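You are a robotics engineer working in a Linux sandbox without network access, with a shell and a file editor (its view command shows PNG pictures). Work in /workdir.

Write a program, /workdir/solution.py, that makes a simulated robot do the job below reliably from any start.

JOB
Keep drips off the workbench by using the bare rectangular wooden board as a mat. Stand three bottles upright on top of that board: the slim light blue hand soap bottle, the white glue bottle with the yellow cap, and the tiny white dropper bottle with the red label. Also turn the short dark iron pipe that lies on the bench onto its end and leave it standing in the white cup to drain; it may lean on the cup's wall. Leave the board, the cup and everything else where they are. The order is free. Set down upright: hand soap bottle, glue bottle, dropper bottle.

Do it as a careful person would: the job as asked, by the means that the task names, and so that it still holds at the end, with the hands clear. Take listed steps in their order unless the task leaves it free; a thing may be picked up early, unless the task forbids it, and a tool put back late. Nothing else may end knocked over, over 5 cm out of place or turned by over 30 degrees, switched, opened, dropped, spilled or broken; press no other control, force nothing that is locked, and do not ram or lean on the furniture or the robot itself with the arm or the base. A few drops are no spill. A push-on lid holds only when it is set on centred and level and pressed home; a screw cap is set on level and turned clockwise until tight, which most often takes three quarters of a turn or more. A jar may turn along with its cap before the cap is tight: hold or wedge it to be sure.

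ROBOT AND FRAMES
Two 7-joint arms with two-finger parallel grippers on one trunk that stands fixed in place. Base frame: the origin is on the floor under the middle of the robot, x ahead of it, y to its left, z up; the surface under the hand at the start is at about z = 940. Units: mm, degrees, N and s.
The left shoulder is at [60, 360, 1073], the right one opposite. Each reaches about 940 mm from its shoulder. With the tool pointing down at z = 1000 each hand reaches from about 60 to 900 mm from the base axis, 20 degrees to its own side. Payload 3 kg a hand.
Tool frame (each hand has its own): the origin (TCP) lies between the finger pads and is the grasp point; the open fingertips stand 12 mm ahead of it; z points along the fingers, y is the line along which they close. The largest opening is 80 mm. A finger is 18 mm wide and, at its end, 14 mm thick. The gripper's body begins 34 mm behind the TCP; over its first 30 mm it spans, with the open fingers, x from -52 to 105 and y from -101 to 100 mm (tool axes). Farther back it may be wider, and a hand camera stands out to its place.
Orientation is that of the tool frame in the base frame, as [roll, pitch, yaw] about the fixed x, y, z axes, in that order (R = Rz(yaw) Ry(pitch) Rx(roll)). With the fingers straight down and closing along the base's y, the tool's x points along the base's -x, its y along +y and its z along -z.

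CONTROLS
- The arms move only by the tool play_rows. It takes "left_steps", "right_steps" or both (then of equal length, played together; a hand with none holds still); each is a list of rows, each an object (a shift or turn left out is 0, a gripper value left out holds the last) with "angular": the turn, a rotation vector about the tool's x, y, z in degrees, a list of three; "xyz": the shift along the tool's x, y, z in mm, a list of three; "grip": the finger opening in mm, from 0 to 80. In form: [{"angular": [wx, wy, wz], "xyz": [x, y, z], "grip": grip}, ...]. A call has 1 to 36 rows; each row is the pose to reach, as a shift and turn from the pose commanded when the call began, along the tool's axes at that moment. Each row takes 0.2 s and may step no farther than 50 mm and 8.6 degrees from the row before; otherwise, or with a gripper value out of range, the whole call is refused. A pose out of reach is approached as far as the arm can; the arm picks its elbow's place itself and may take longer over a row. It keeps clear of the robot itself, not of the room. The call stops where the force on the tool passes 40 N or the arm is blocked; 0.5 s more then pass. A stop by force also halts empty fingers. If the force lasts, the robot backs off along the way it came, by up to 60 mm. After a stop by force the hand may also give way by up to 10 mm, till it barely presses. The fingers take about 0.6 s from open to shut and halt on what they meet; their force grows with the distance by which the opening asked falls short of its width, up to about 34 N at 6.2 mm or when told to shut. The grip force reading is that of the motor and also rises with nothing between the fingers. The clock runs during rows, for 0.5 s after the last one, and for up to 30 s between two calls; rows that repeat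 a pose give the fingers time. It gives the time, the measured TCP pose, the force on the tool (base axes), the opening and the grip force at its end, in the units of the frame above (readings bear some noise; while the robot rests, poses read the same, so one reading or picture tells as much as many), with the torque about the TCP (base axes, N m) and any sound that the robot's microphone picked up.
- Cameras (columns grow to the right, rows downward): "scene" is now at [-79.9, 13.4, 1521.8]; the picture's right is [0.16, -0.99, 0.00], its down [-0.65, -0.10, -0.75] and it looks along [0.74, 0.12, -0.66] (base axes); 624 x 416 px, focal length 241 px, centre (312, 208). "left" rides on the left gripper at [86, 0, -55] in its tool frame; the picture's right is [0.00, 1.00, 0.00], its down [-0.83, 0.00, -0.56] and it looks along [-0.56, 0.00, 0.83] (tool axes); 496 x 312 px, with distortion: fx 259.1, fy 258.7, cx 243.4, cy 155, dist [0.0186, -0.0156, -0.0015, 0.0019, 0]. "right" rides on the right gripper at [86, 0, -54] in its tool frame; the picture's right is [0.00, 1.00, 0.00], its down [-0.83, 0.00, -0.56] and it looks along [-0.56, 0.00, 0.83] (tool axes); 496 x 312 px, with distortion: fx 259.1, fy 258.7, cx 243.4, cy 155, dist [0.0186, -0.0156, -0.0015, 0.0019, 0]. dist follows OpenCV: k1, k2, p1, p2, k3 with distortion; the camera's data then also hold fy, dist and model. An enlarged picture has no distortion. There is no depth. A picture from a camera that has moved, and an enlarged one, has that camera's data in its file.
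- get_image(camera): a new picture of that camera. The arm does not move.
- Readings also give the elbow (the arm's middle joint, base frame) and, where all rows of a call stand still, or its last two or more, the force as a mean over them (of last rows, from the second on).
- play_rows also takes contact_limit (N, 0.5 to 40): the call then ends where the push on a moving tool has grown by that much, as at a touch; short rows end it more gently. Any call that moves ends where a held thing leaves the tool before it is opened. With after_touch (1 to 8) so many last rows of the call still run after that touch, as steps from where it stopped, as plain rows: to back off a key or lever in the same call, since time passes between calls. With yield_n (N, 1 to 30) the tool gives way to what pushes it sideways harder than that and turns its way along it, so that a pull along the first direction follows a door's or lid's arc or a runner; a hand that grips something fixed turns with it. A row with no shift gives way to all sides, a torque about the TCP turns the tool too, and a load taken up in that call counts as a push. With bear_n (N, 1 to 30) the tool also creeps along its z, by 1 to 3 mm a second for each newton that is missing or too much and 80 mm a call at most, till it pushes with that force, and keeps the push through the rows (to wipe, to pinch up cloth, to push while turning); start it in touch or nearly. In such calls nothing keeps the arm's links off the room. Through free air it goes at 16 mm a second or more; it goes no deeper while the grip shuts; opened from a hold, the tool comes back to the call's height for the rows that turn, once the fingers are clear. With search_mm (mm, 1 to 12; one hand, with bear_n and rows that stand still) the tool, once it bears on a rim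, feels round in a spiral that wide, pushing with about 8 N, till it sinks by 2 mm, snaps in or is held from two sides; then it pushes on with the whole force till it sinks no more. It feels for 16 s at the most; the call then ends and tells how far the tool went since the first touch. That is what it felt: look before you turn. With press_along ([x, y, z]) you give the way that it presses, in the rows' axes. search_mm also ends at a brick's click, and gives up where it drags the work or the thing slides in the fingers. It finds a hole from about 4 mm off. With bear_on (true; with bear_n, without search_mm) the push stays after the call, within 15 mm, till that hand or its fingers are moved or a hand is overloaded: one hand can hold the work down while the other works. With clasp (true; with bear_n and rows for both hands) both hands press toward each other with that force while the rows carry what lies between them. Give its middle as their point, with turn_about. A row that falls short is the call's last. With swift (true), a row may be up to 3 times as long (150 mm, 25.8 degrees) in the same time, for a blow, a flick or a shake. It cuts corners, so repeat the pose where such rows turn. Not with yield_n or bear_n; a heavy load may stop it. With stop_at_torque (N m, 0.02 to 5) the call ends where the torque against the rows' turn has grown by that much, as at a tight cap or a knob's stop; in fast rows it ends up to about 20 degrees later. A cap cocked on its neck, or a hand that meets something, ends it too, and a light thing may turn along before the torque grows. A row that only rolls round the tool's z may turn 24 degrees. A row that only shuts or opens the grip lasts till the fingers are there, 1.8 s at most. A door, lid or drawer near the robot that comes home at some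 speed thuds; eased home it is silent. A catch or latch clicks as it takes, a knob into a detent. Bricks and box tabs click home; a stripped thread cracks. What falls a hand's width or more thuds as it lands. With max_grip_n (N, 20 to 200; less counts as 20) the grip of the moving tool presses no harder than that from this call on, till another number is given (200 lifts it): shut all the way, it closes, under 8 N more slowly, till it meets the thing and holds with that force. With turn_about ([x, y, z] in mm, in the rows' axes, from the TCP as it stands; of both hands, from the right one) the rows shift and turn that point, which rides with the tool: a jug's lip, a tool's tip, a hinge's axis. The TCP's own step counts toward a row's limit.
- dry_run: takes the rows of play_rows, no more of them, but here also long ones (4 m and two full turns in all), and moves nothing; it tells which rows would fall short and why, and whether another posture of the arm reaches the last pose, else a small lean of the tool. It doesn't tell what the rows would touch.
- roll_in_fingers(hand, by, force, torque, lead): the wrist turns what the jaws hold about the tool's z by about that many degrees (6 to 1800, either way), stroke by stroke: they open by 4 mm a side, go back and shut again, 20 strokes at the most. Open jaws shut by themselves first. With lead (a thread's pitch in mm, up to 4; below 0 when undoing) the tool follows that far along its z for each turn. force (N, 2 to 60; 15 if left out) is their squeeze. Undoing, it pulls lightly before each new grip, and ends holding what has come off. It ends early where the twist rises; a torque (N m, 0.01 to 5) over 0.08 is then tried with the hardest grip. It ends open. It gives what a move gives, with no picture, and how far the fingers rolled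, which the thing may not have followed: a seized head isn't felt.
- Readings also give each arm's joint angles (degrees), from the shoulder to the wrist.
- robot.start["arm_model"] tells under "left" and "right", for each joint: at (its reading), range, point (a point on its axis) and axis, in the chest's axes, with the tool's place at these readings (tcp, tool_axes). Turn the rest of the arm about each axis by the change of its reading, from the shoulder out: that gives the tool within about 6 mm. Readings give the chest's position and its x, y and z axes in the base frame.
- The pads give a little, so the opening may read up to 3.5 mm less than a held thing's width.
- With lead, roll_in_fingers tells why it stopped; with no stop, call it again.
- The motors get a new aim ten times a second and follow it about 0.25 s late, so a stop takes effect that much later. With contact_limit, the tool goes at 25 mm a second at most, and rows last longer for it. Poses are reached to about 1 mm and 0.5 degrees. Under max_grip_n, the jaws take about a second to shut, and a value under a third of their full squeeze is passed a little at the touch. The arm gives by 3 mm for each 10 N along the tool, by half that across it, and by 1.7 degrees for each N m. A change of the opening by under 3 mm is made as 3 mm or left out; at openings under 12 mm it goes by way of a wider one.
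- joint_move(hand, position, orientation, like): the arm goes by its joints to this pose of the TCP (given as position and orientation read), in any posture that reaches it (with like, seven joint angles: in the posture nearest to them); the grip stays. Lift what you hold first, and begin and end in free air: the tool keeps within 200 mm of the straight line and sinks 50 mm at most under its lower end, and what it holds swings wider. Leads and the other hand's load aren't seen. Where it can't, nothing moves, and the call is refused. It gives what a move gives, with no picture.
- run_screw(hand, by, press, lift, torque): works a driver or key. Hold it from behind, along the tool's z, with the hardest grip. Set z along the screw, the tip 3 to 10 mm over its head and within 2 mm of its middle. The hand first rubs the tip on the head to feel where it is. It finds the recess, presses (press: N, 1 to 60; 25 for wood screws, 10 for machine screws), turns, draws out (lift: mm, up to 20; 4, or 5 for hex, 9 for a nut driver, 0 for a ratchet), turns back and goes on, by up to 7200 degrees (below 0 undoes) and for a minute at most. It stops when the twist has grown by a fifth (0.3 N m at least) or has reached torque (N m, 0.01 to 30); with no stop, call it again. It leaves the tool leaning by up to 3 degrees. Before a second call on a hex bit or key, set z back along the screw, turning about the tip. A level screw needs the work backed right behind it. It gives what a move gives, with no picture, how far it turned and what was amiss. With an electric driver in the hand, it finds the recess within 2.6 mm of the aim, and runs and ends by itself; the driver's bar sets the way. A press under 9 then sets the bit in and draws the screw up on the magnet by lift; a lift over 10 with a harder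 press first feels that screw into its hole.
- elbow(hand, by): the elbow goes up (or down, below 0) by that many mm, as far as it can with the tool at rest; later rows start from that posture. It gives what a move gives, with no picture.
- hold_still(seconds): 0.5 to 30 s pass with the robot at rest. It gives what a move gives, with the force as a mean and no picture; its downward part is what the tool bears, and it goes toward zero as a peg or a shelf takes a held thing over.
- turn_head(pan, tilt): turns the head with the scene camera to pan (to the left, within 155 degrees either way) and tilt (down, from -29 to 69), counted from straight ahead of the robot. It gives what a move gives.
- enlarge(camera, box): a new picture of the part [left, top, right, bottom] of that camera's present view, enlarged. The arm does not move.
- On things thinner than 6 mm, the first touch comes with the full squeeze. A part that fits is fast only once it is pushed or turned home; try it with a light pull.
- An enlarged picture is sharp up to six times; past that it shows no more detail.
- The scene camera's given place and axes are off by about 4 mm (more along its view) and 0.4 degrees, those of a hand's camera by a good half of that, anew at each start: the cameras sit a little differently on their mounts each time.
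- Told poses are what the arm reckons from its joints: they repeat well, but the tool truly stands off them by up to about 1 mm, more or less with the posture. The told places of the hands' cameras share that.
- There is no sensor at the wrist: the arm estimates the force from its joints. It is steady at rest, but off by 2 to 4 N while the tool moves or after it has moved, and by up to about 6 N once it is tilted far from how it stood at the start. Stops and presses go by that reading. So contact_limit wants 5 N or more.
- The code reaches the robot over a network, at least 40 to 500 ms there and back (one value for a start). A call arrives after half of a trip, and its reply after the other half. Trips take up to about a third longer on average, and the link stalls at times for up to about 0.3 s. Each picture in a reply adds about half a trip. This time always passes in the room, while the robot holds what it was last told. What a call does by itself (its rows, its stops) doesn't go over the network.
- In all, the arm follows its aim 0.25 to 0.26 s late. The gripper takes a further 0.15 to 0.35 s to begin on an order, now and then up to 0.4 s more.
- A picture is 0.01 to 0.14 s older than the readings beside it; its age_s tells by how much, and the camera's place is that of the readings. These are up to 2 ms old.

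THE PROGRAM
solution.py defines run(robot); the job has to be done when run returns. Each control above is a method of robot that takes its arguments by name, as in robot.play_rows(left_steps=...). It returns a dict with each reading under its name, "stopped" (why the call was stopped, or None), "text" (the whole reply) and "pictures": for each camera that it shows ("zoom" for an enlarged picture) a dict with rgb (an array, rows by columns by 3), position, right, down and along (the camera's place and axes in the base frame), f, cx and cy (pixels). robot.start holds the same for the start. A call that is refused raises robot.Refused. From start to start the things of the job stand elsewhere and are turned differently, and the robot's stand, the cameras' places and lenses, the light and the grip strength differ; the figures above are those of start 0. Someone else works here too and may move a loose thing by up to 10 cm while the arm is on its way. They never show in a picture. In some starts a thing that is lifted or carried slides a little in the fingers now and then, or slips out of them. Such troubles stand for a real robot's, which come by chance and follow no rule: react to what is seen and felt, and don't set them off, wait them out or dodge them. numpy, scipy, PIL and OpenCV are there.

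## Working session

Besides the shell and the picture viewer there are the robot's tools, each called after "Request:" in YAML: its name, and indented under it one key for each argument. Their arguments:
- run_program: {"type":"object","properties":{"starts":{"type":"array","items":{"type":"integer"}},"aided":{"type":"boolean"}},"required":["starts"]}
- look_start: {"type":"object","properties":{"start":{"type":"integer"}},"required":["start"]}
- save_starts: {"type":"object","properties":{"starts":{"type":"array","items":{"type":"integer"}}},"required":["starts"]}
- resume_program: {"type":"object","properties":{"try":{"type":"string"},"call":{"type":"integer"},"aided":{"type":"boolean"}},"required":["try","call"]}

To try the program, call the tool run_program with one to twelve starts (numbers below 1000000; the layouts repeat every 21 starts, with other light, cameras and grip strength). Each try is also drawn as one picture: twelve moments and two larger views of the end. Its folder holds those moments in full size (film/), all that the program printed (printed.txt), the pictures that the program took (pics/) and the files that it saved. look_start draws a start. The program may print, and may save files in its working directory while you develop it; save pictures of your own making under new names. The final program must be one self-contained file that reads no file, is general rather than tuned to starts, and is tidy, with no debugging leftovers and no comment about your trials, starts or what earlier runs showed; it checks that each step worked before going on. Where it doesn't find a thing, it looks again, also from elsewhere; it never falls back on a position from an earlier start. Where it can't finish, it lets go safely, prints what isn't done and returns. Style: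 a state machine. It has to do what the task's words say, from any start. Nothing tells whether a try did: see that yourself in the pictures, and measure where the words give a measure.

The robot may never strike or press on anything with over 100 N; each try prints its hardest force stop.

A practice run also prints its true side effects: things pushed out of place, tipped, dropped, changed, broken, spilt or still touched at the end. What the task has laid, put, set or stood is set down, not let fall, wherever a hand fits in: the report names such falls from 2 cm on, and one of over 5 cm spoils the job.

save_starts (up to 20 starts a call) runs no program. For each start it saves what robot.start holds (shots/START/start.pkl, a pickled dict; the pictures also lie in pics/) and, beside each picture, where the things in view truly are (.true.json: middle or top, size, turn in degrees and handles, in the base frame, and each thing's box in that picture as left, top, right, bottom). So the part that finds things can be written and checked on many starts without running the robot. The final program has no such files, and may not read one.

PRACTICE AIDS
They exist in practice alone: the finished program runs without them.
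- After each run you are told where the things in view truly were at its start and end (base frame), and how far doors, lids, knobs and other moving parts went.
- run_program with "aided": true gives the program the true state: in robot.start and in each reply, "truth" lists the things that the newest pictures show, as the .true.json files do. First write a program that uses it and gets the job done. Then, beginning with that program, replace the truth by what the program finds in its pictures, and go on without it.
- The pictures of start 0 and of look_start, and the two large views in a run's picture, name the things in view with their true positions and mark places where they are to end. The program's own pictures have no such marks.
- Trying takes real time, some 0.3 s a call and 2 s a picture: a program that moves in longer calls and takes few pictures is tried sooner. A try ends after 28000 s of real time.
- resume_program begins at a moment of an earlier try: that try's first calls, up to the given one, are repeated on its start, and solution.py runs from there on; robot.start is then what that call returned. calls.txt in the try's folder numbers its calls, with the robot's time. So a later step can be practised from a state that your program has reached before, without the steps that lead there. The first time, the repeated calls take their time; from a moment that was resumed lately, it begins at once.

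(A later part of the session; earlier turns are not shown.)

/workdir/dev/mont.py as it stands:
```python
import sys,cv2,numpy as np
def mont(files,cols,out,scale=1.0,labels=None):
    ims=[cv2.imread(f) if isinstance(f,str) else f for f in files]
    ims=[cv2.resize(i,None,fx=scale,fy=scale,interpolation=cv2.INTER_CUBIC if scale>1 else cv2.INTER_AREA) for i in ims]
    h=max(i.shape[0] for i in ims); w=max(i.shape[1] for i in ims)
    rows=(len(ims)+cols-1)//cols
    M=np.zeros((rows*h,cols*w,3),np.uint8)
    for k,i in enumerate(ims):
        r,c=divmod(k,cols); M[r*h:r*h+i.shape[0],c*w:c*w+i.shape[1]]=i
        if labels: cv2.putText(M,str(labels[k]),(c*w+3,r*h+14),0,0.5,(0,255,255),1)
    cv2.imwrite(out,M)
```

View /workdir/dev/m1.png

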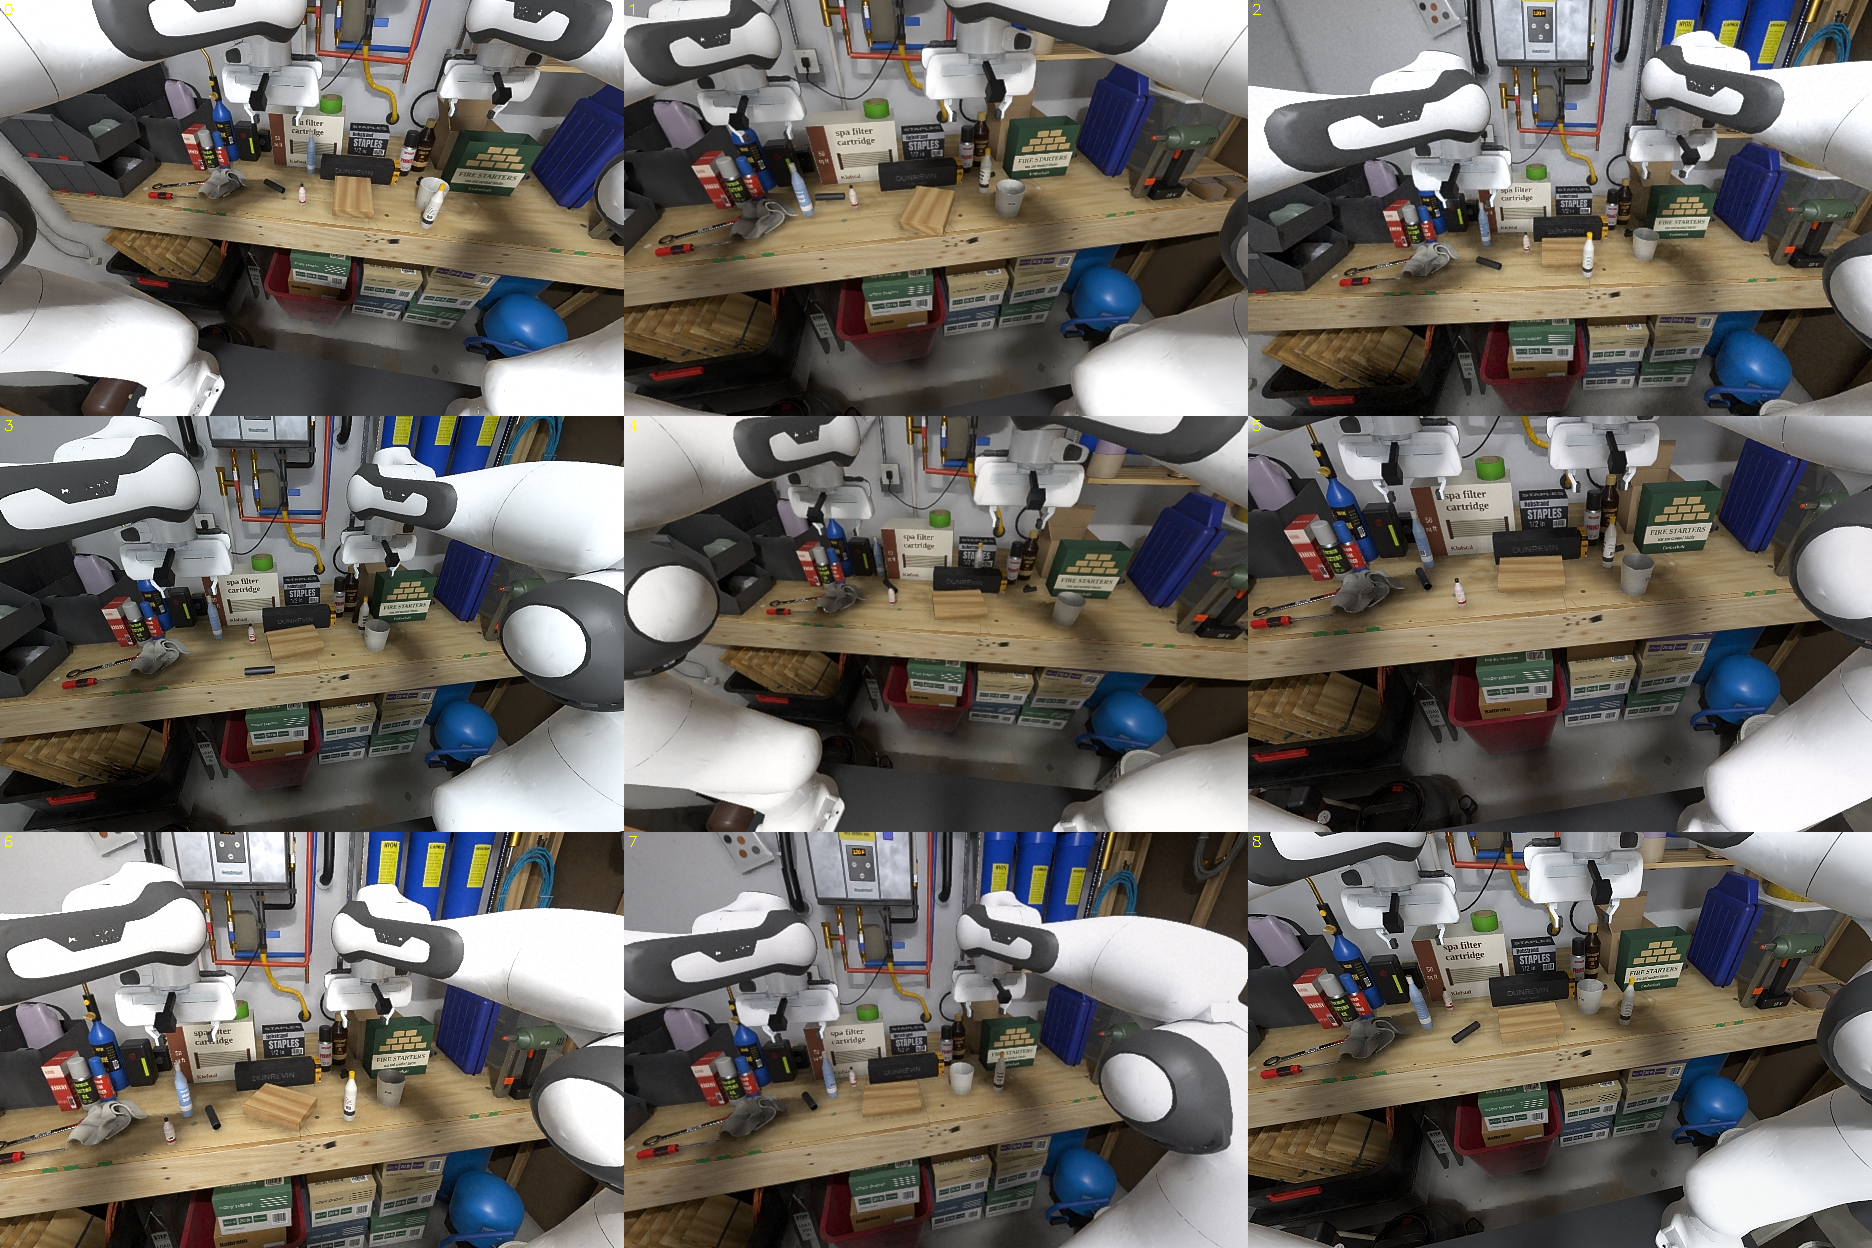

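View /workdir/dev/m2.png

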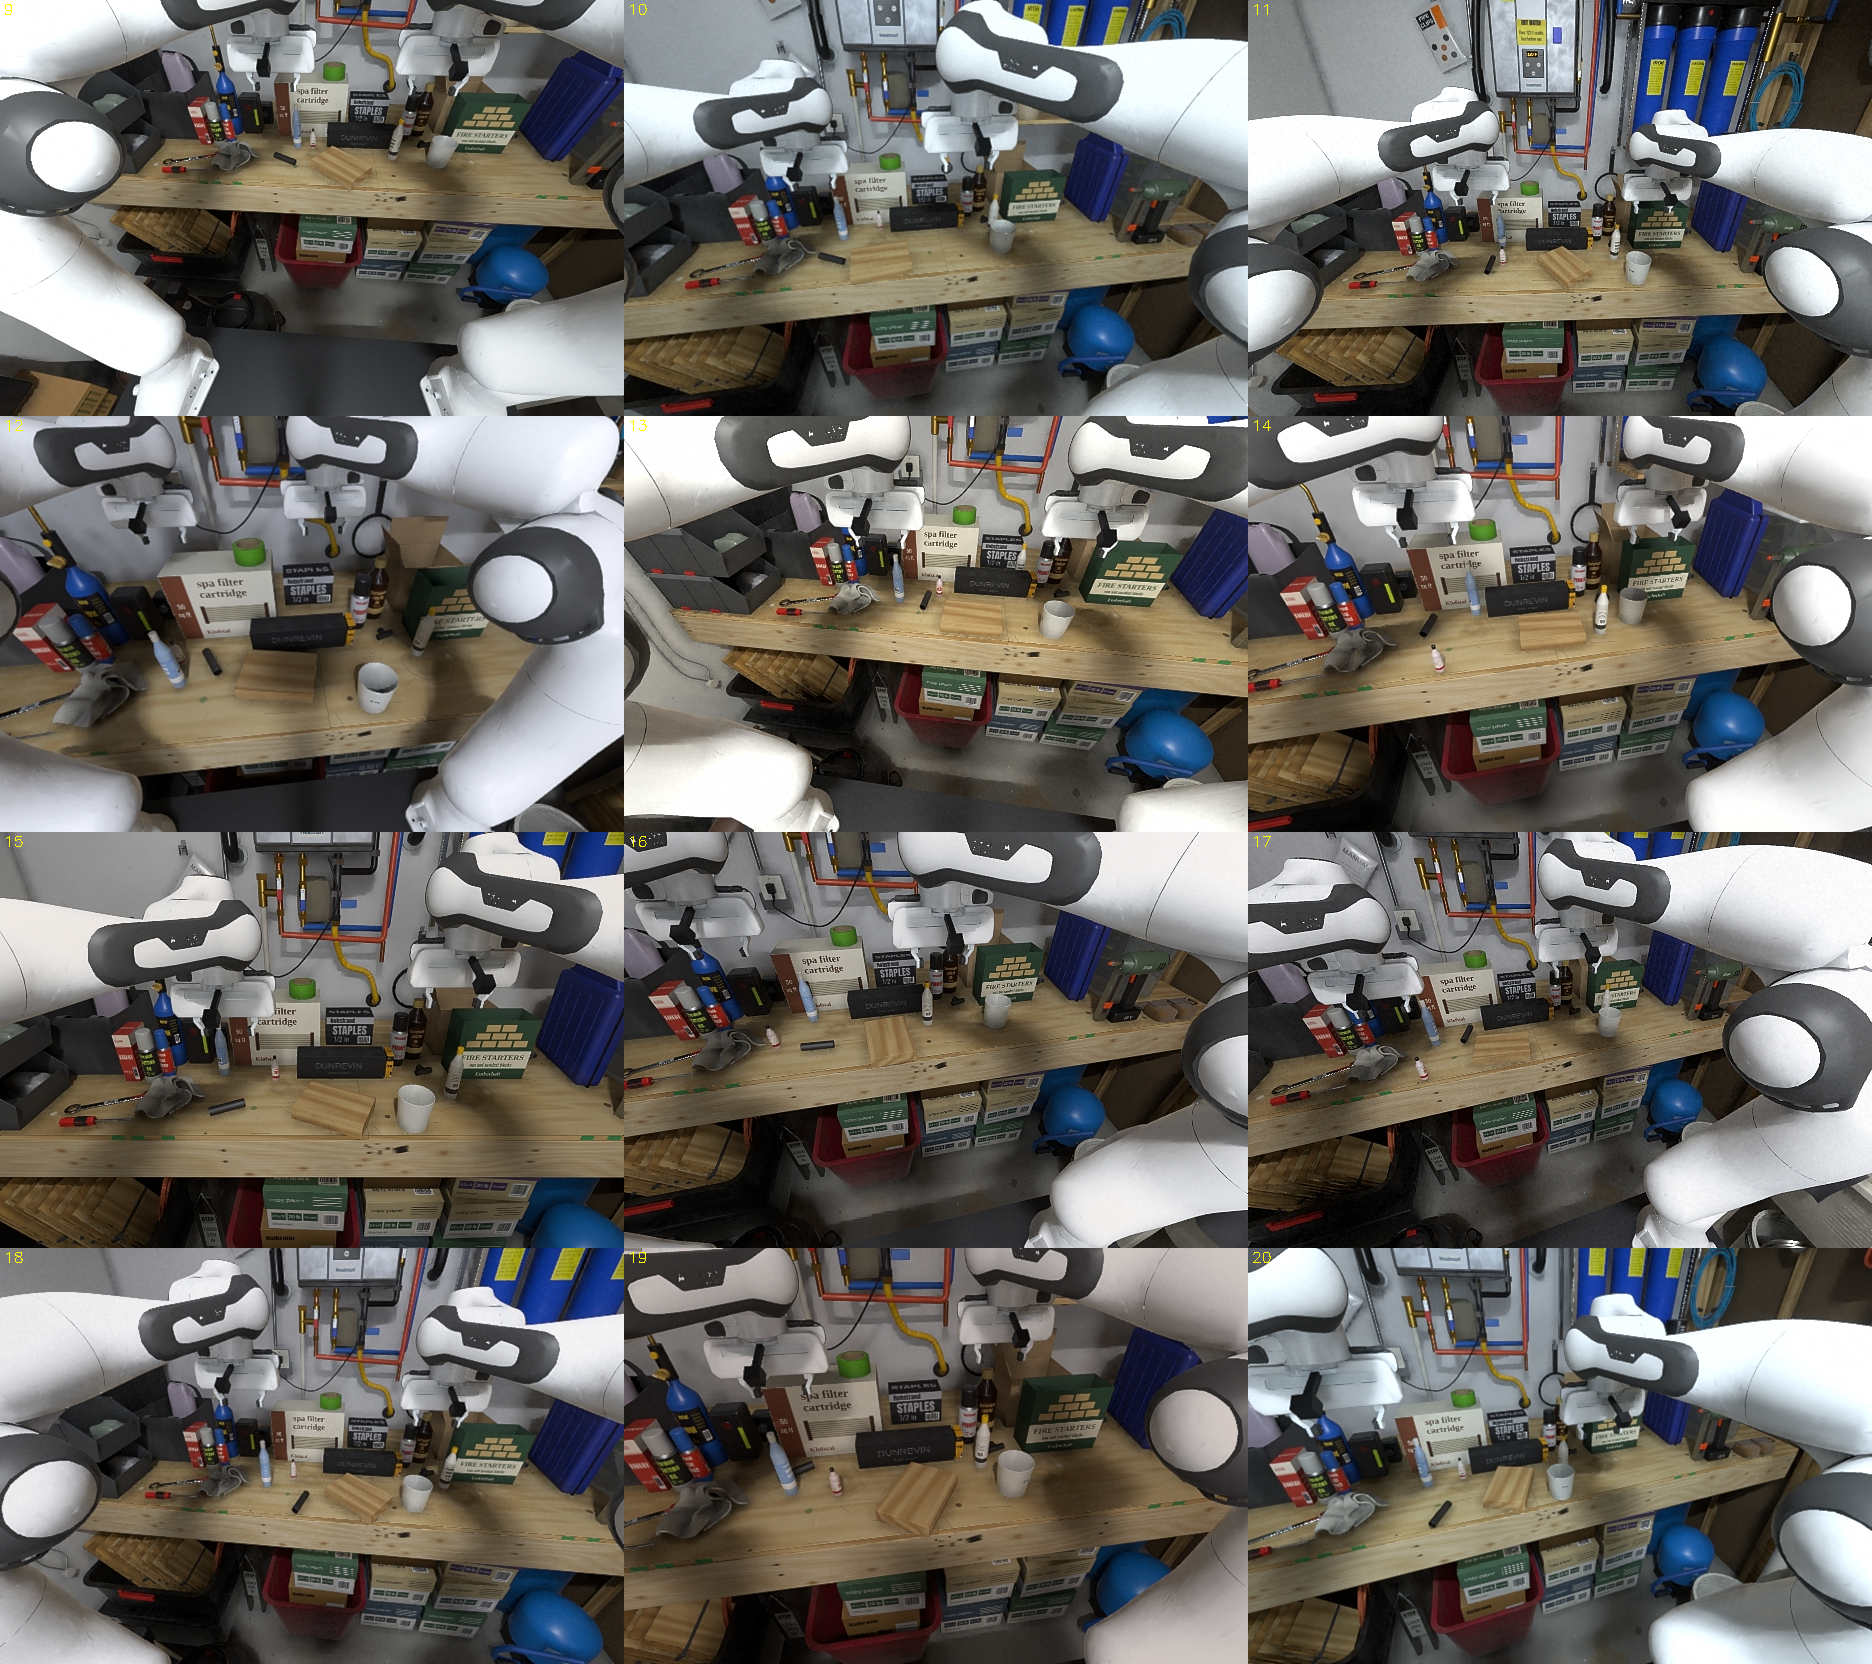

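```bash
cd /workdir; python3 -c "
import sys; sys.path.insert(0,'dev')
from mont import *
S=[1,4,5,9,12,13,17,19]
mont([f'shots/{s}/pics/000_{c}.png' for s in S for c in ('right','left')],4,'dev/m1.png',labels=[s for s in S for c in 'ab'])
"
python3 - <<'E'
import json,collections
for s in range(21):
    T={}
    for ss in (s,s+21):
      if ss>39: continue
      for c in ['scene','left','right']:
        for t in json.load(open(f'shots/{ss}/pics/000_{c}.true.json'))['things']: T[t['name']]=t
    print(s,{n[:9]:[int(v) for v in T[n]['centre'][:2]]+[int(T[n].get('yaw',0))] for n in ['drain auger box','fire starter box','spa filter box','iron tee','shop rag','primer spray can'] if n in T})
    if s==12:
        for n in T: print('      ',n,T[n].get('centre'),T[n].get('size'),T[n].get('yaw'))
E
```

```text
0 {'drain aug': [801, -35, -90], 'fire star': [814, -514, -90], 'spa filte': [920, 180, -90], 'iron tee': [803, -313, -70], 'shop rag': [664, 484, 0], 'primer sp': [865, -238, -90]}
1 {'spa filte': [970, 130, -90], 'shop rag': [714, 434, 0]}
2 {'shop rag': [714, 434, 0]}
3 {'iron tee': [853, -363, -70], 'primer sp': [915, -288, -90]}
4 {'shop rag': [714, 484, 0]}
5 {}
6 {'drain aug': [851, -36, -90], 'spa filte': [970, 180, -90], 'iron tee': [853, -313, -70], 'shop rag': [714, 484, 0], 'primer sp': [915, -238, -90]}
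7 {'drain aug': [851, -85, -90], 'iron tee': [853, -362, -70], 'shop rag': [714, 434, 0], 'primer sp': [915, -288, -90]}
8 {'shop rag': [714, 434, 0]}
9 {}
10 {'spa filte': [970, 130, -90], 'shop rag': [714, 434, 0]}
11 {'fire star': [914, -514, -90], 'iron tee': [903, -313, -70]}
12 {'drain aug': [501, -36, -90], 'spa filte': [620, 180, -90], 'primer sp': [565, -238, -90]}
       hand cleaner bottle [375.0, 298.0, 1035.0] [34.0, 34.0, 190.0] -124.0
       sample board [363.0, 29.0, 959.0] [200.0, 140.0, 38.0] -100.0
       wood glue bottle [419.0, -392.0, 1025.0] [36.0, 36.0, 170.0] 88.0
       water test dropper bottle [449.0, 313.0, 985.0] [24.0, 24.0, 90.0] -120.0
       iron pipe nipple [437.0, 223.0, 953.0] [100.0, 25.0, 26.0] -151.0
       mixing cup [271.0, -209.0, 988.0] [92.0, 88.0, 95.0] -109.0
       green tape roll [620.0, 90.0, 1199.0] [90.0, 90.0, 48.0] -90.0
       spa filter box [620.0, 180.0, 1057.0] [300.0, 140.0, 235.0] -90.0
       torch igniter button [561.0, 542.0, 1270.0] None None
       torch gas knob [554.0, 542.0, 1225.0] None None
       water heater cord [796.0, 127.0, 1312.0] None None
       primer spray can [565.0, -238.0, 1035.0] [56.0, 56.0, 190.0] -90.0
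       laser level [590.0, 453.0, 1025.0] [85.0, 70.0, 170.0] -90.0
       level mount [673.0, 407.0, 990.0] [60.0, 65.0, 100.0] -90.0
       propane torch [580.0, 550.0, 1186.0] [92.0, 76.0, 492.0] -90.0
       drain auger box [501.0, -36.0, 982.0] [285.0, 70.0, 85.0] -90.0
       linseed oil bottle [620.0, -306.0, 1050.0] [76.0, 76.0, 220.0] -90.0
       fuse pack [501.0, -193.0, 982.0] [22.0, 60.0, 85.0] -90.0
13 {'primer sp': [915, -288, -90]}
14 {'fire star': [864, -564, -90], 'iron tee': [853, -363, -70], 'primer sp': [915, -288, -90]}
15 {'shop rag': [714, 434, 0]}
16 {'shop rag': [714, 484, 0]}
17 {'shop rag': [764, 384, 0]}
18 {'drain aug': [851, -86, -90], 'iron tee': [853, -363, -70], 'shop rag': [714, 434, 0], 'primer sp': [915, -288, -90]}
19 {'drain aug': [701, -36, -90], 'fire star': [714, -514, -90], 'spa filte': [820, 180, -90], 'iron tee': [703, -313, -70], 'primer sp': [765, -238, -90]}
20 {}
```

View /workdir/dev/m1.png

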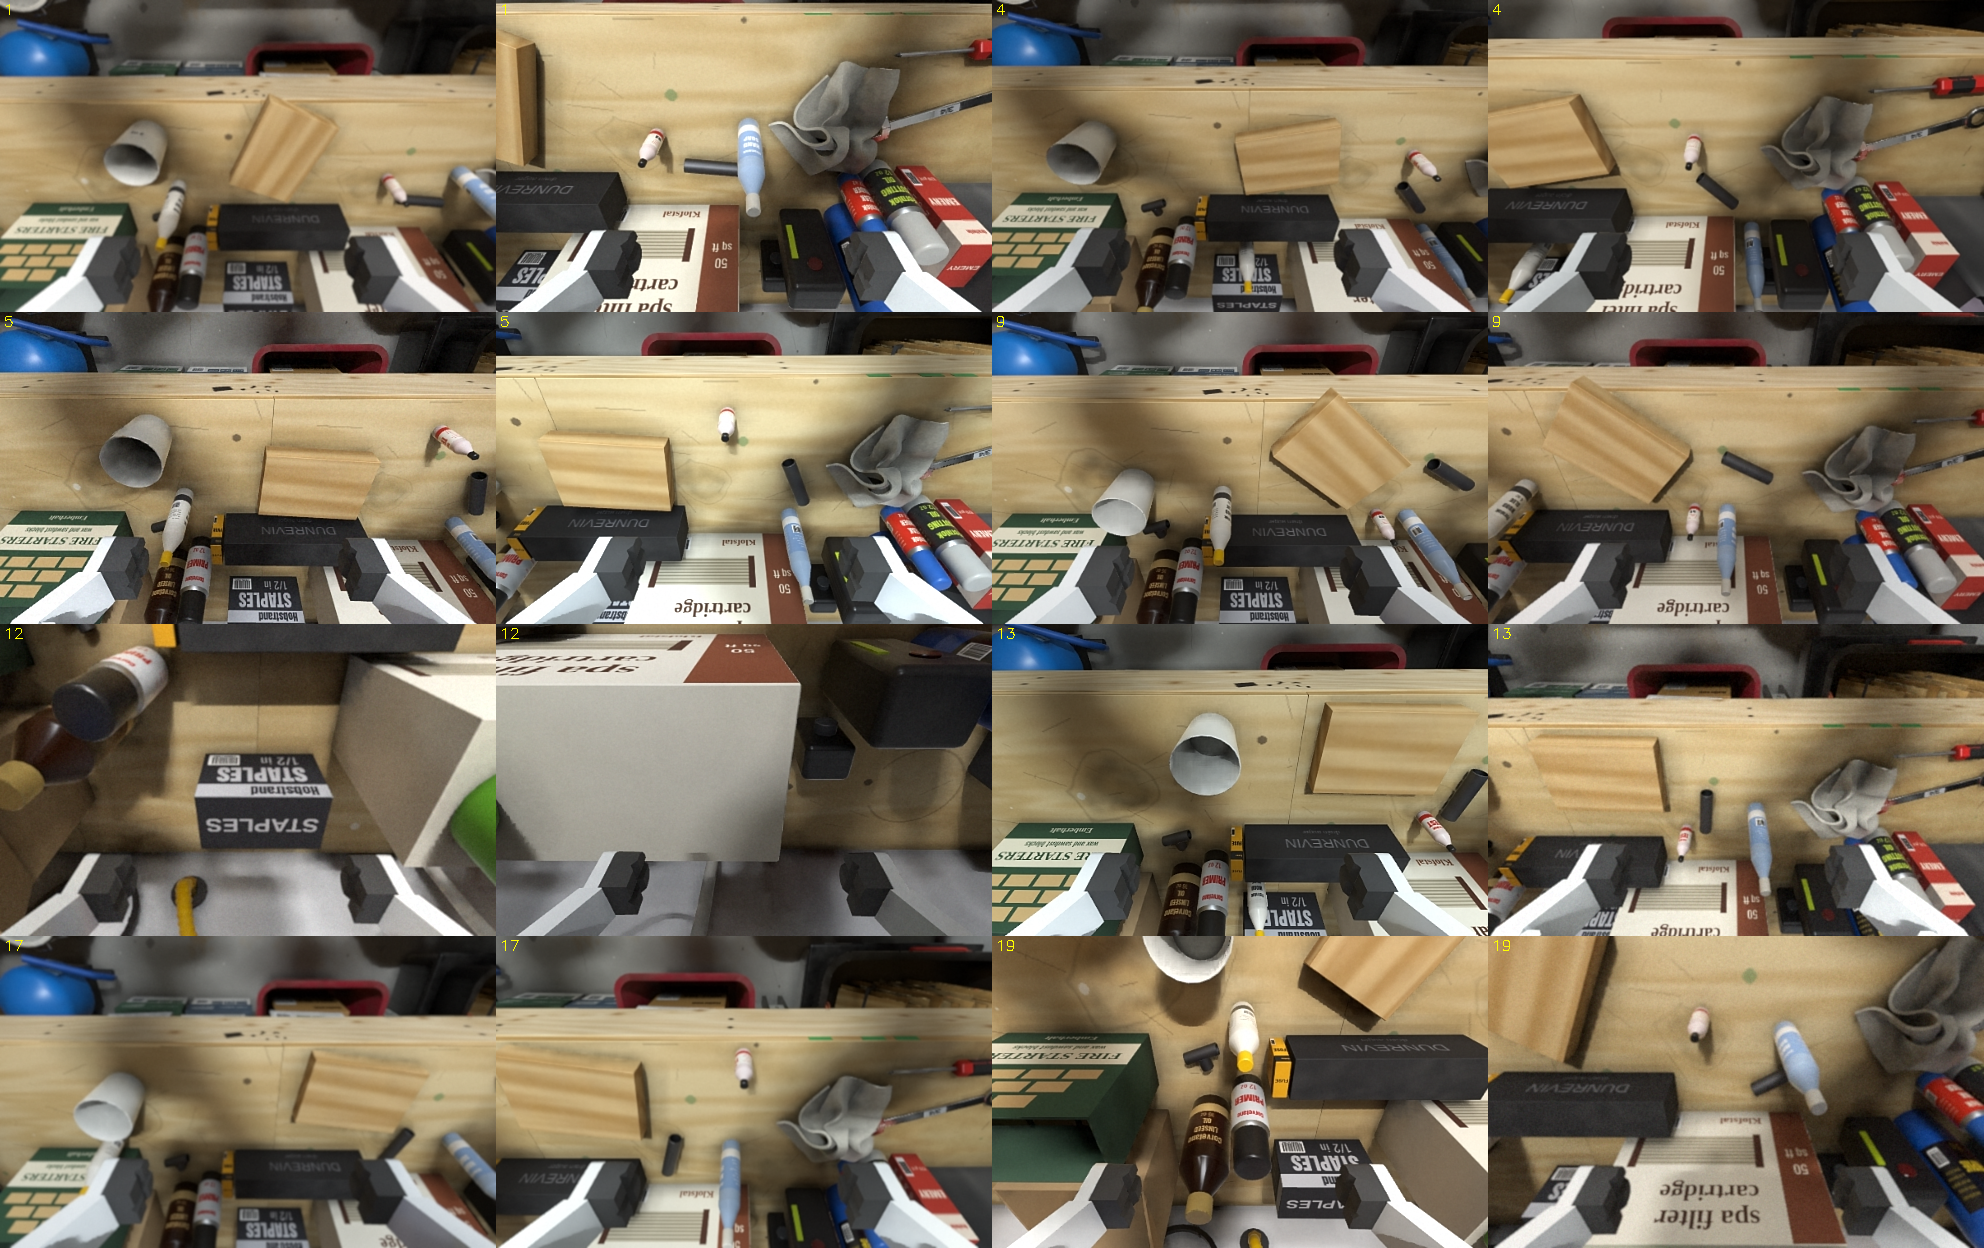

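```bash
cd /workdir; cat > dev/base.py <<'E'
import numpy as np, pickle, time
from scipy.spatial.transform import Rotation as Rot
def pose(r,h):
    return np.array(r[h+'_position'],float), Rot.from_euler('xyz',r[h+'_orientation'],degrees=True).as_matrix()
DOWN=np.diag([-1.,1,-1])
def rz(a): return Rot.from_euler('z',a,degrees=True).as_matrix()
def ry(a): return Rot.from_euler('y',a,degrees=True).as_matrix()
def rx(a): return Rot.from_euler('x',a,degrees=True).as_matrix()
def ori(az,tilt,spin=0): return rz(az)@ry(-tilt)@DOWN@rz(spin)
class B:
    def __init__(s,robot): s.robot=robot; s.r=robot.start
    def rows(s,h,p,R,step=40,grip=None):
        p0,R0=pose(s.r,h)
        d=R0.T@(np.array(p,float)-p0); w=Rot.from_matrix(R0.T@R).as_rotvec(degrees=True)
        n=int(max(1,np.ceil(np.linalg.norm(d)/step),np.ceil(np.linalg.norm(w)/8)))
        rows=[dict(xyz=(d*k/n).tolist(),angular=(w*k/n).tolist()) for k in range(1,n+1)]
        if grip is not None:
            for r in rows: r['grip']=grip
        return rows
    def go(s,h,p,R,step=40,grip=None,**k):
        s.r=s.robot.play_rows(**{h+'_steps':s.rows(h,p,R,step,grip)},**k)
        p1,R1=pose(s.r,h)
        print('go',h,np.round(p,1),'err',np.round(p1-p,1),round(np.degrees(Rot.from_matrix(R1.T@R).magnitude()),2),s.r['stopped'],s.r[h+'_joint angles'],list(s.r.get('pictures',{})))
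        return s.r
E
cat dev/base.py > solution.py; cat >> solution.py <<'E'
def run(robot):
    b=B(robot)
    t=time.time()
    r=b.go('left',[450,170,1250],ori(0,0)); print(r['text']); print(time.time()-t, r.keys())
    t=time.time()
    r=robot.get_image(camera='left'); print(r['text']); print(time.time()-t, r.keys())
    for box in ([0,0,496,312],[124,78,372,234],[200,100,300,200]):
        t=time.time()
        r=robot.enlarge(camera='left',box=box); print(r['text']); print(time.time()-t,{k:(v if k!='rgb' else v.shape) for k,v in r['pictures']['zoom'].items()})
    r=robot.enlarge(camera='scene',box=[160,60,480,260]); print(r['text']); print({k:(v if k!='rgb' else v.shape) for k,v in r['pictures']['zoom'].items()})
    r=robot.dry_run(left_steps=b.rows('left',[900,-400,1100],ori(0,0))); print(r)
    r=robot.dry_run(left_steps=b.rows('left',[600,100,1200],ori(0,30))); print(r)
    b.go('left',[450,170,1350],ori(0,0))
    b.go('right',[450,-200,1300],ori(0,0))
    b.go('right',[450,-170,1320],ori(90,55))
    r=robot.get_image(camera='right')
    r=robot.enlarge(camera='right',box=[0,0,496,312])
    b.go('left',[450,170,1350],ori(90,0))
    r=robot.enlarge(camera='right',box=[0,0,496,312])
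    r=robot.turn_head(pan=15,tilt=10); print(r['text'],r.keys())
    r=robot.enlarge(camera='scene',box=[200,130,420,330])
E
```

```text
(no output)
```

Request:
run_program:
  starts: [0]

```text
start 0: the program ran to its end; ended at 21 s after 17 calls; force stops 0; side effects: none; picture: runs/003_start0/film.png
truly, at the start (base frame, mm): hand cleaner bottle middle [812.0, 152.0, 1035.0], turned 1.0 degrees; sample board middle [650.0, -29.0, 959.0], turned -178.0 degrees; wood glue bottle middle [549.0, -276.0, 1025.0], turned 130.0 degrees; water test dropper bottle middle [597.0, 151.0, 985.0], turned 48.0 degrees; iron pipe nipple middle [674.0, 279.0, 953.0], turned -121.0 degrees; mixing cup middle [657.0, -300.0, 988.0], turned 4.0 degrees; primer spray can middle [865.0, -238.0, 1035.0], turned -90.0 degrees; fuse pack middle [801.0, -194.0, 982.0], turned -90.0 degrees; iron tee middle [803.0, -313.0, 951.0], turned -70.0 degrees; fire starter box middle [814.0, -514.0, 1045.0], turned -90.0 degrees; linseed oil bottle middle [920.0, -306.0, 1050.0], turned -90.0 degrees; drain auger box middle [801.0, -36.0, 982.0], turned -90.0 degrees
truly, at the end (base frame, mm): hand cleaner bottle middle [812.0, 152.0, 1035.0], turned 1.0 degrees; sample board middle [650.0, -29.0, 959.0], turned -178.0 degrees; wood glue bottle middle [549.0, -276.0, 1025.0], turned 130.0 degrees; water test dropper bottle middle [597.0, 151.0, 985.0], turned 48.0 degrees; iron pipe nipple middle [674.0, 279.0, 953.0], turned -121.0 degrees; mixing cup middle [657.0, -300.0, 988.0], turned 4.0 degrees
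0.0016]), 'down': array([ 0.8265, -0.0029,  0.563 ]), 'along': array([ 0.563 , -0.0038, -0.8265]), 'f': 806.7, 'cx': 227.6, 'cy': 171.0, 'age_s': 0.089, 'rgb': (312, 496, 3)}
1.95 times; it has an f, cx and cy of its own
{'position': array([ -79.9,   13.4, 1521.8]), 'right': array([ 0.1572, -0.9876,  0.    ]), 'down': array([-0.6493, -0.1034, -0.7535]), 'along': array([ 0.7441,  0.1185, -0.6575]), 'f': 469.3, 'cx': 296.4, 'cy': 301.6, 'age_s': 0.09, 'rgb': (416, 624, 3)}
{'stopped': None, 'text': 'left hand would fall short: row 9, 10, 11, 12, 13, 14, 15, 16, 17, 18, 19 (row 9: the arm is stretched; short by 27.0 mm and 0.0 degrees; no clear posture reaches the last pose from here)', 'left hand would fall short': 'row 9, 10, 11, 12, 13, 14, 15, 16, 17, 18, 19 (row 9: the arm is stretched; short by 27.0 mm and 0.0 degrees; no clear posture reaches the last pose from here)', 'pictures': {}}
{'stopped': None, 'text': 'every row is in reach', 'every row is in reach': '', 'pictures': {}}
go left [ 450  170 1350] err [ 0.2  0.3 -0.2] 0.32 None [14.5, -17.4, 8.8, 95.6, 2.7, 101.5, 23.7] []
go right [ 450 -200 1300] err [ 1.1  0.  -0.4] 0.14 None [9.1, -22.6, 10.0, 108.0, 3.8, 94.3, 18.7] []
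go right [ 450 -170 1320] err [-0.8  0.4  0.5] 0.36 None [40.5, -34.9, -25.1, 126.3, 40.1, 71.2, -81.5] []
go left [ 450  170 1350] err [1. 0. 0.] 0.24 None [2.1, -17.9, 18.3, 95.1, 5.5, 102.1, 110.6] []
t: 19.7
left_position: [450.9, 169.7, 1350.1]
left_orientation: [179.9, 0.2, -90.4]
left_force: [0.9, 0.7, -0.2]
left_torque: [-0.05, -0.02, -0.03]
left_grip_width: 80.0
left_grip_force: 0.0
left_joint angles: [2.1, -17.9, 18.3, 95.1, 5.5, 102.1, 110.3]
left_elbow: [36.1, 335.0, 1398.0]
right_position: [449.6, -169.8, 1320.1]
right_orientation: [-179.9, 54.9, -89.9]
right_force: [-0.3, -2.6, -1.0]
right_torque: [-0.04, 0.15, 0.1]
right_grip_width: 80.0
right_grip_force: 0.1
right_joint angles: [40.4, -34.9, -25.0, 126.4, 40.1, 71.1, -81.3]
right_elbow: [-8.1, -464.2, 1375.0]
chest position: [0.1, 0.1, 1073.0]
chest axes: [[1.0, 0.0, 0.0], [0.0, 1.0, 0.0], [0.0, 0.0, 1.0]]
head pan, tilt: [15.0, 9.9] dict_keys(['stopped', 'text', 't', 'left_position', 'left_orientation', 'left_force', 'left_torque', 'left_grip_width', 'left_grip_force', 'left_joint angles', 'left_elbow', 'right_position', 'right_orientation', 'right_force', 'right_torque', 'right_grip_width', 'right_grip_force', 'right_joint angles', 'right_elbow', 'chest position', 'chest axes', 'head pan, tilt', 'pictures'])
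```

```bash
cd /workdir; ls runs runs/003_start0 runs/003_start0/pics; cat runs/003_start0/calls.txt; grep -v -E '^(left_|right_|chest|head|t:)' runs/003_start0/printed.txt | cut -c1-420 | head -30
```

```text
runs:
003_start0

runs/003_start0:
calls.txt
film
film.png
pics
printed.txt
solution.py

runs/003_start0/pics:
000_left.json
000_left.png
000_right.json
000_right.png
000_scene.json
000_scene.png
002_left.json
002_left.png
003_zoom.json
003_zoom.png
004_zoom.json
004_zoom.png
005_zoom.json
005_zoom.png
006_zoom.json
006_zoom.png
014_right.json
014_right.png
015_zoom.json
015_zoom.png
017_zoom.json
017_zoom.png
020_zoom.json
020_zoom.png
1 1.1 s play_rows
2 1.6 s get_image
3 2.1 s enlarge
4 2.7 s enlarge
5 3.3 s enlarge
6 3.9 s enlarge
7 4.5 s dry_run
8 4.9 s dry_run
9 6.4 s play_rows
10 9.1 s play_rows
11 12.6 s play_rows
12 13.1 s get_image
13 13.7 s enlarge
14 17.2 s play_rows
15 17.7 s enlarge
16 19.7 s turn_head
17 20.1 s enlarge
go left [ 450  170 1250] err [-0.5  0.2 -0.1] 0.22 None [15.1, -22.5, 8.7, 115.5, 3.3, 86.7, 22.7] []
left joints allow a turn about the tool's z of: [300.0, -100.0]
1.0063512325286865 dict_keys(['stopped', 'text', 't', 'left_position', 'left_orientation', 'left_force', 'left_torque', 'left_grip_width', 'left_grip_force', 'left_joint angles', 'left_elbow', 'right_position', 'right_orientation', 'right_force', 'right_torque', 'right_grip_width', 'right_grip_force', 'right_joint angles', 'right_elbow', "left joints allow a turn about the tool's z of", 'chest position', 'chest axes'
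taken
0.6932330131530762 dict_keys(['stopped', 'text', 'taken', 'pictures'])
0.99 times; it has an f, cx and cy of its own
0.7391071319580078 {'position': array([ 364.6,  169.6, 1304.3]), 'right': array([ 0.0045,  1.    , -0.0016]), 'down': array([ 0.8265, -0.0028,  0.563 ]), 'along': array([ 0.563 , -0.0038, -0.8265]), 'f': 257.1, 'cx': 244.8, 'cy': 153.9, 'age_s': 0.095, 'rgb': (312, 496, 3)}
2.00 times; it has an f, cx and cy of its own
0.7196269035339355 {'position': array([ 364.6,  169.6, 1304.3]), 'right': array([ 0.0045,  1.    , -0.0016]), 'down': array([ 0.8265, -0.0028,  0.563 ]), 'along': array([ 0.5629, -0.0038, -0.8265]), 'f': 517.2, 'cx': 239.5, 'cy': 153.5, 'age_s': 0.084, 'rgb': (312, 496, 3)}
3.11 times; it has an f, cx and cy of its own
0.6932265758514404 {'position': array([ 364.6,  169.6, 1304.3]), 'right': array([ 0.0045,  1.    , -0.0016]), 'down': array([ 0.8265, -0.0029,  0.563 ]), 'along': array([ 0.563 , -0.0038, -0.8265]), 'f': 806.7, 'cx': 227.6, 'cy': 171.0, 'age_s': 0.089, 'rgb': (312, 496, 3)}
1.95 times; it has an f, cx and cy of its own
{'position': array([ -79.9,   13.4, 1521.8]), 'right': array([ 0.1572, -0.9876,  0.    ]), 'down': array([-0.6493, -0.1034, -0.7535]), 'along': array([ 0.7441,  0.1185, -0.6575]), 'f': 469.3, 'cx': 296.4, 'cy': 301.6, 'age_s': 0.09, 'rgb': (416, 624, 3)}
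{'stopped': None, 'text': 'left hand would fall short: row 9, 10, 11, 12, 13, 14, 15, 16, 17, 18, 19 (row 9: the arm is stretched; short by 27.0 mm and 0.0 degrees; no clear posture reaches the last pose from here)', 'left hand would fall short': 'row 9, 10, 11, 12, 13, 14, 15, 16, 17, 18, 19 (row 9: the arm is stretched; short by 27.0 mm and 0.0 degrees; no clear posture reaches the last pose from here)', 'pictures'
{'stopped': None, 'text': 'every row is in reach', 'every row is in reach': '', 'pictures': {}}
go left [ 450  170 1350] err [ 0.2  0.3 -0.2] 0.32 None [14.5, -17.4, 8.8, 95.6, 2.7, 101.5, 23.7] []
go right [ 450 -200 1300] err [ 1.1  0.  -0.4] 0.14 None [9.1, -22.6, 10.0, 108.0, 3.8, 94.3, 18.7] []
go right [ 450 -170 1320] err [-0.8  0.4  0.5] 0.36 None [40.5, -34.9, -25.1, 126.3, 40.1, 71.2, -81.5] []
go left [ 450  170 1350] err [1. 0. 0.] 0.24 None [2.1, -17.9, 18.3, 95.1, 5.5, 102.1, 110.6] []
```

```bash
cd /workdir; python3 -c "
import sys; sys.path.insert(0,'dev')
from mont import *
d='runs/003_start0/pics/'
mont([d+n+'.png' for n in ['002_left','004_zoom','005_zoom','015_zoom','017_zoom','020_zoom']],3,'dev/m1.png')
"
```

```text
(no output)
```

View /workdir/dev/m1.png

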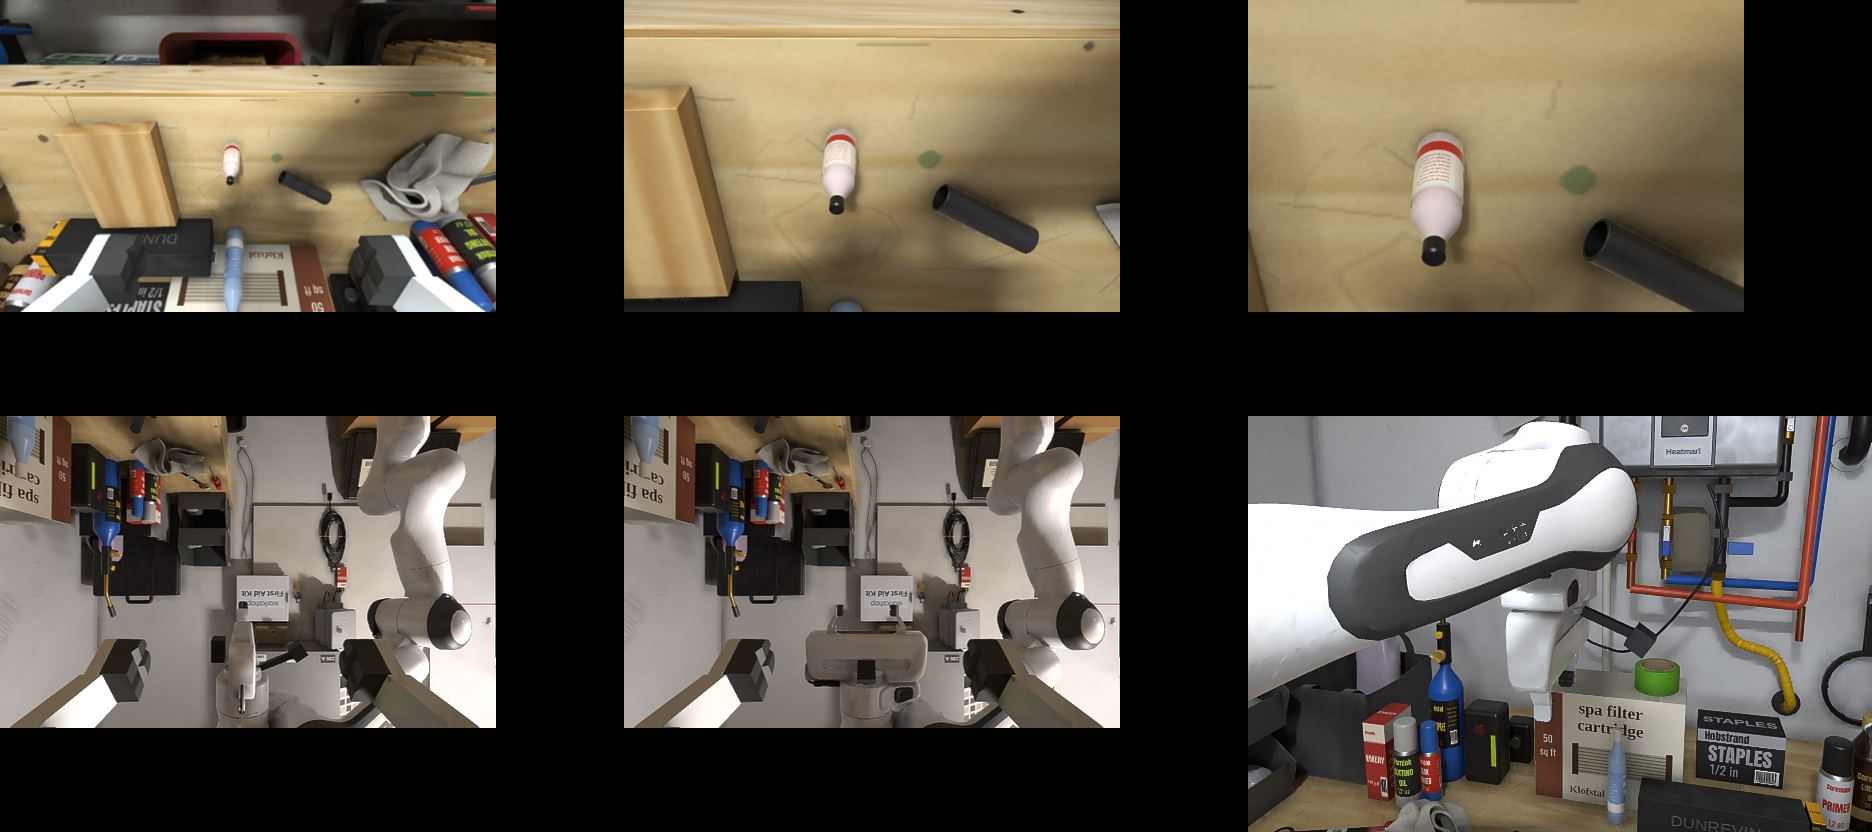

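```bash
cd /workdir; cat dev/base.py > solution.py; cat >> solution.py <<'E'
def px(p,P):
    d=np.array(P,float)-p['position']; z=d@p['along']
    return np.array([p['cx']+p['f']*(d@p['right'])/z,p['cy']+p['f']*(d@p['down'])/z])
def zoom(robot,cam,P,k):
    p=robot.get_image(camera=cam)['pictures'][cam]
    u=px(p,P); H,W=p['rgb'].shape[:2]
    box=[u[0]-W/2/k,u[1]-H/2/k,u[0]+W/2/k,u[1]+H/2/k]
    return robot.enlarge(camera=cam,box=[int(round(v)) for v in box])['pictures']['zoom']
def run(robot):
    b=B(robot); out={}
    T={t['name']:t for t in robot.start['truth']}
    b.go('left',[450,170,1280],ori(0,0))
    b.go('right',[450,-200,1300],ori(0,0))
    b.go('right',[450,-170,1360],ori(90,55))
    for name,R in (('side',ori(0,0)),('front',ori(90,0)),('back',ori(-90,0))):
        if name=='back': b.go('left',[450,170,1280],ori(0,0))
        b.go('left',[450,170,1280],R)
        out[name]=(zoom(robot,'right',[450,170,1350],2.1),pose(b.r,'left'))
    b.go('left',[450,170,1280],ori(0,0))
    b.go('right',[450,-200,1300],ori(0,0))
    b.go('left',[480,200,1130],ori(0,45))
    out['soap']=(zoom(robot,'left',T['hand cleaner bottle']['centre'],2.0),T['hand cleaner bottle'])
    b.go('left',[440,150,1080],ori(0,45))
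    out['dropper']=(zoom(robot,'left',T['water test dropper bottle']['centre'],2.2),T['water test dropper bottle'])
    b.go('right',[380,-276,1300],ori(0,0))
    b.go('right',[380,-276,1130],ori(0,45))
    out['glue']=(zoom(robot,'right',T['wood glue bottle']['centre'],1.3),T['wood glue bottle'])
    b.go('right',[420,-420,1130],ori(20,45))
    out['cup']=(zoom(robot,'right',T['mixing cup']['centre'],2.5),T['mixing cup'])
    pickle.dump(out,open('geo.pkl','wb'))
E
```

```text
(no output)
```

Request:
run_program:
  starts: [0]
  aided: true

```text
start 0: the program ran to its end; ended at 44 s after 28 calls; force stops 0; side effects: none; picture: runs/004_start0/film.png
truly, at the start (base frame, mm): hand cleaner bottle middle [812.0, 152.0, 1035.0], turned 1.0 degrees; sample board middle [650.0, -29.0, 959.0], turned -178.0 degrees; wood glue bottle middle [549.0, -276.0, 1025.0], turned 130.0 degrees; water test dropper bottle middle [597.0, 151.0, 985.0], turned 48.0 degrees; iron pipe nipple middle [674.0, 279.0, 953.0], turned -121.0 degrees; mixing cup middle [657.0, -300.0, 988.0], turned 4.0 degrees; primer spray can middle [865.0, -238.0, 1035.0], turned -90.0 degrees; fuse pack middle [801.0, -194.0, 982.0], turned -90.0 degrees; iron tee middle [803.0, -313.0, 951.0], turned -70.0 degrees; fire starter box middle [814.0, -514.0, 1045.0], turned -90.0 degrees; linseed oil bottle middle [920.0, -306.0, 1050.0], turned -90.0 degrees; drain auger box middle [801.0, -36.0, 982.0], turned -90.0 degrees
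truly, at the end (base frame, mm): hand cleaner bottle middle [812.0, 152.0, 1035.0], turned 1.0 degrees; sample board middle [650.0, -29.0, 959.0], turned -178.0 degrees; wood glue bottle middle [549.0, -276.0, 1025.0], turned 130.0 degrees; water test dropper bottle middle [597.0, 151.0, 985.0], turned 48.0 degrees; iron pipe nipple middle [674.0, 279.0, 953.0], turned -121.0 degrees; mixing cup middle [657.0, -300.0, 988.0], turned 4.0 degrees; drain auger box middle [801.0, -36.0, 982.0], turned -90.0 degrees; shop rag middle [664.0, 484.0, 960.0], its own corners [[598.0, 562.0, 943.0], [585.0, 456.0, 947.0], [665.0, 377.0, 947.0], [731.0, 532.0, 943.0]], 39% lying open; fire starter box middle [814.0, -514.0, 1045.0], turned -90.0 degrees; iron tee middle [803.0, -313.0, 951.0], turned -70.0 degrees
go left [ 450  170 1280] err [-0.7  0.  -0.4] 0.2 None [15.0, -21.5, 8.6, 110.2, 3.1, 91.1, 22.8] []
go right [ 450 -200 1300] err [-0.1  0.  -0.2] 0.25 None [9.1, -22.9, 10.1, 108.2, 3.7, 94.2, 18.8] []
go right [ 450 -170 1360] err [-0.1  0.5  0.8] 0.45 None [39.5, -33.3, -24.1, 120.2, 40.8, 75.2, -78.5] []
go left [ 450  170 1280] err [-0.1  0.  -0.3] 0.32 None [14.9, -21.4, 8.6, 110.1, 3.2, 91.0, 23.3] []
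go left [ 450  170 1280] err [ 0.5 -0.2  0.4] 0.25 None [0.3, -22.5, 19.9, 109.6, 7.5, 91.8, 109.1] []
go left [ 450  170 1280] err [-0.2 -0.3  0.6] 0.41 None [14.4, -21.3, 9.0, 109.8, 3.3, 91.4, 22.5] []
go left [ 450  170 1280] err [-0.3  0.2 -0.2] 0.22 None [27.5, -21.1, -1.2, 110.0, -0.6, 91.1, -63.5] []
go left [ 450  170 1280] err [ 0.6  0.  -0.8] 0.3 None [13.4, -21.4, 9.7, 110.0, 3.7, 91.1, 22.7] []
go right [ 450 -200 1300] err [-0.5 -1.2  0.5] 0.47 None [8.5, -23.0, 10.4, 108.2, 3.8, 94.2, 18.7] []
go left [ 480  200 1130] err [0.3 0.3 0.1] 0.31 None [1.6, -37.6, 20.3, 160.1, -16.1, 13.5, 37.0] []
go left [ 440  150 1080] err [-0.3  0.4 -0.1] 0.21 None [-0.5, -39.0, 33.5, 164.9, -15.8, 10.2, 48.4] []
go right [ 380 -276 1300] err [ 1.1  0.7 -0.5] 0.3 None [7.6, -37.3, 4.5, 119.6, 2.6, 97.9, 11.6] []
go right [ 380 -276 1130] err [0.7 0.  0.1] 0.35 None [38.8, -71.3, -21.7, 173.1, -56.8, 44.7, 54.5] []
go right [ 420 -420 1130] err [-1.4  0.4  0.4] 0.37 None [36.2, -83.6, -55.0, 165.7, -59.1, 47.2, 5.9] []
```

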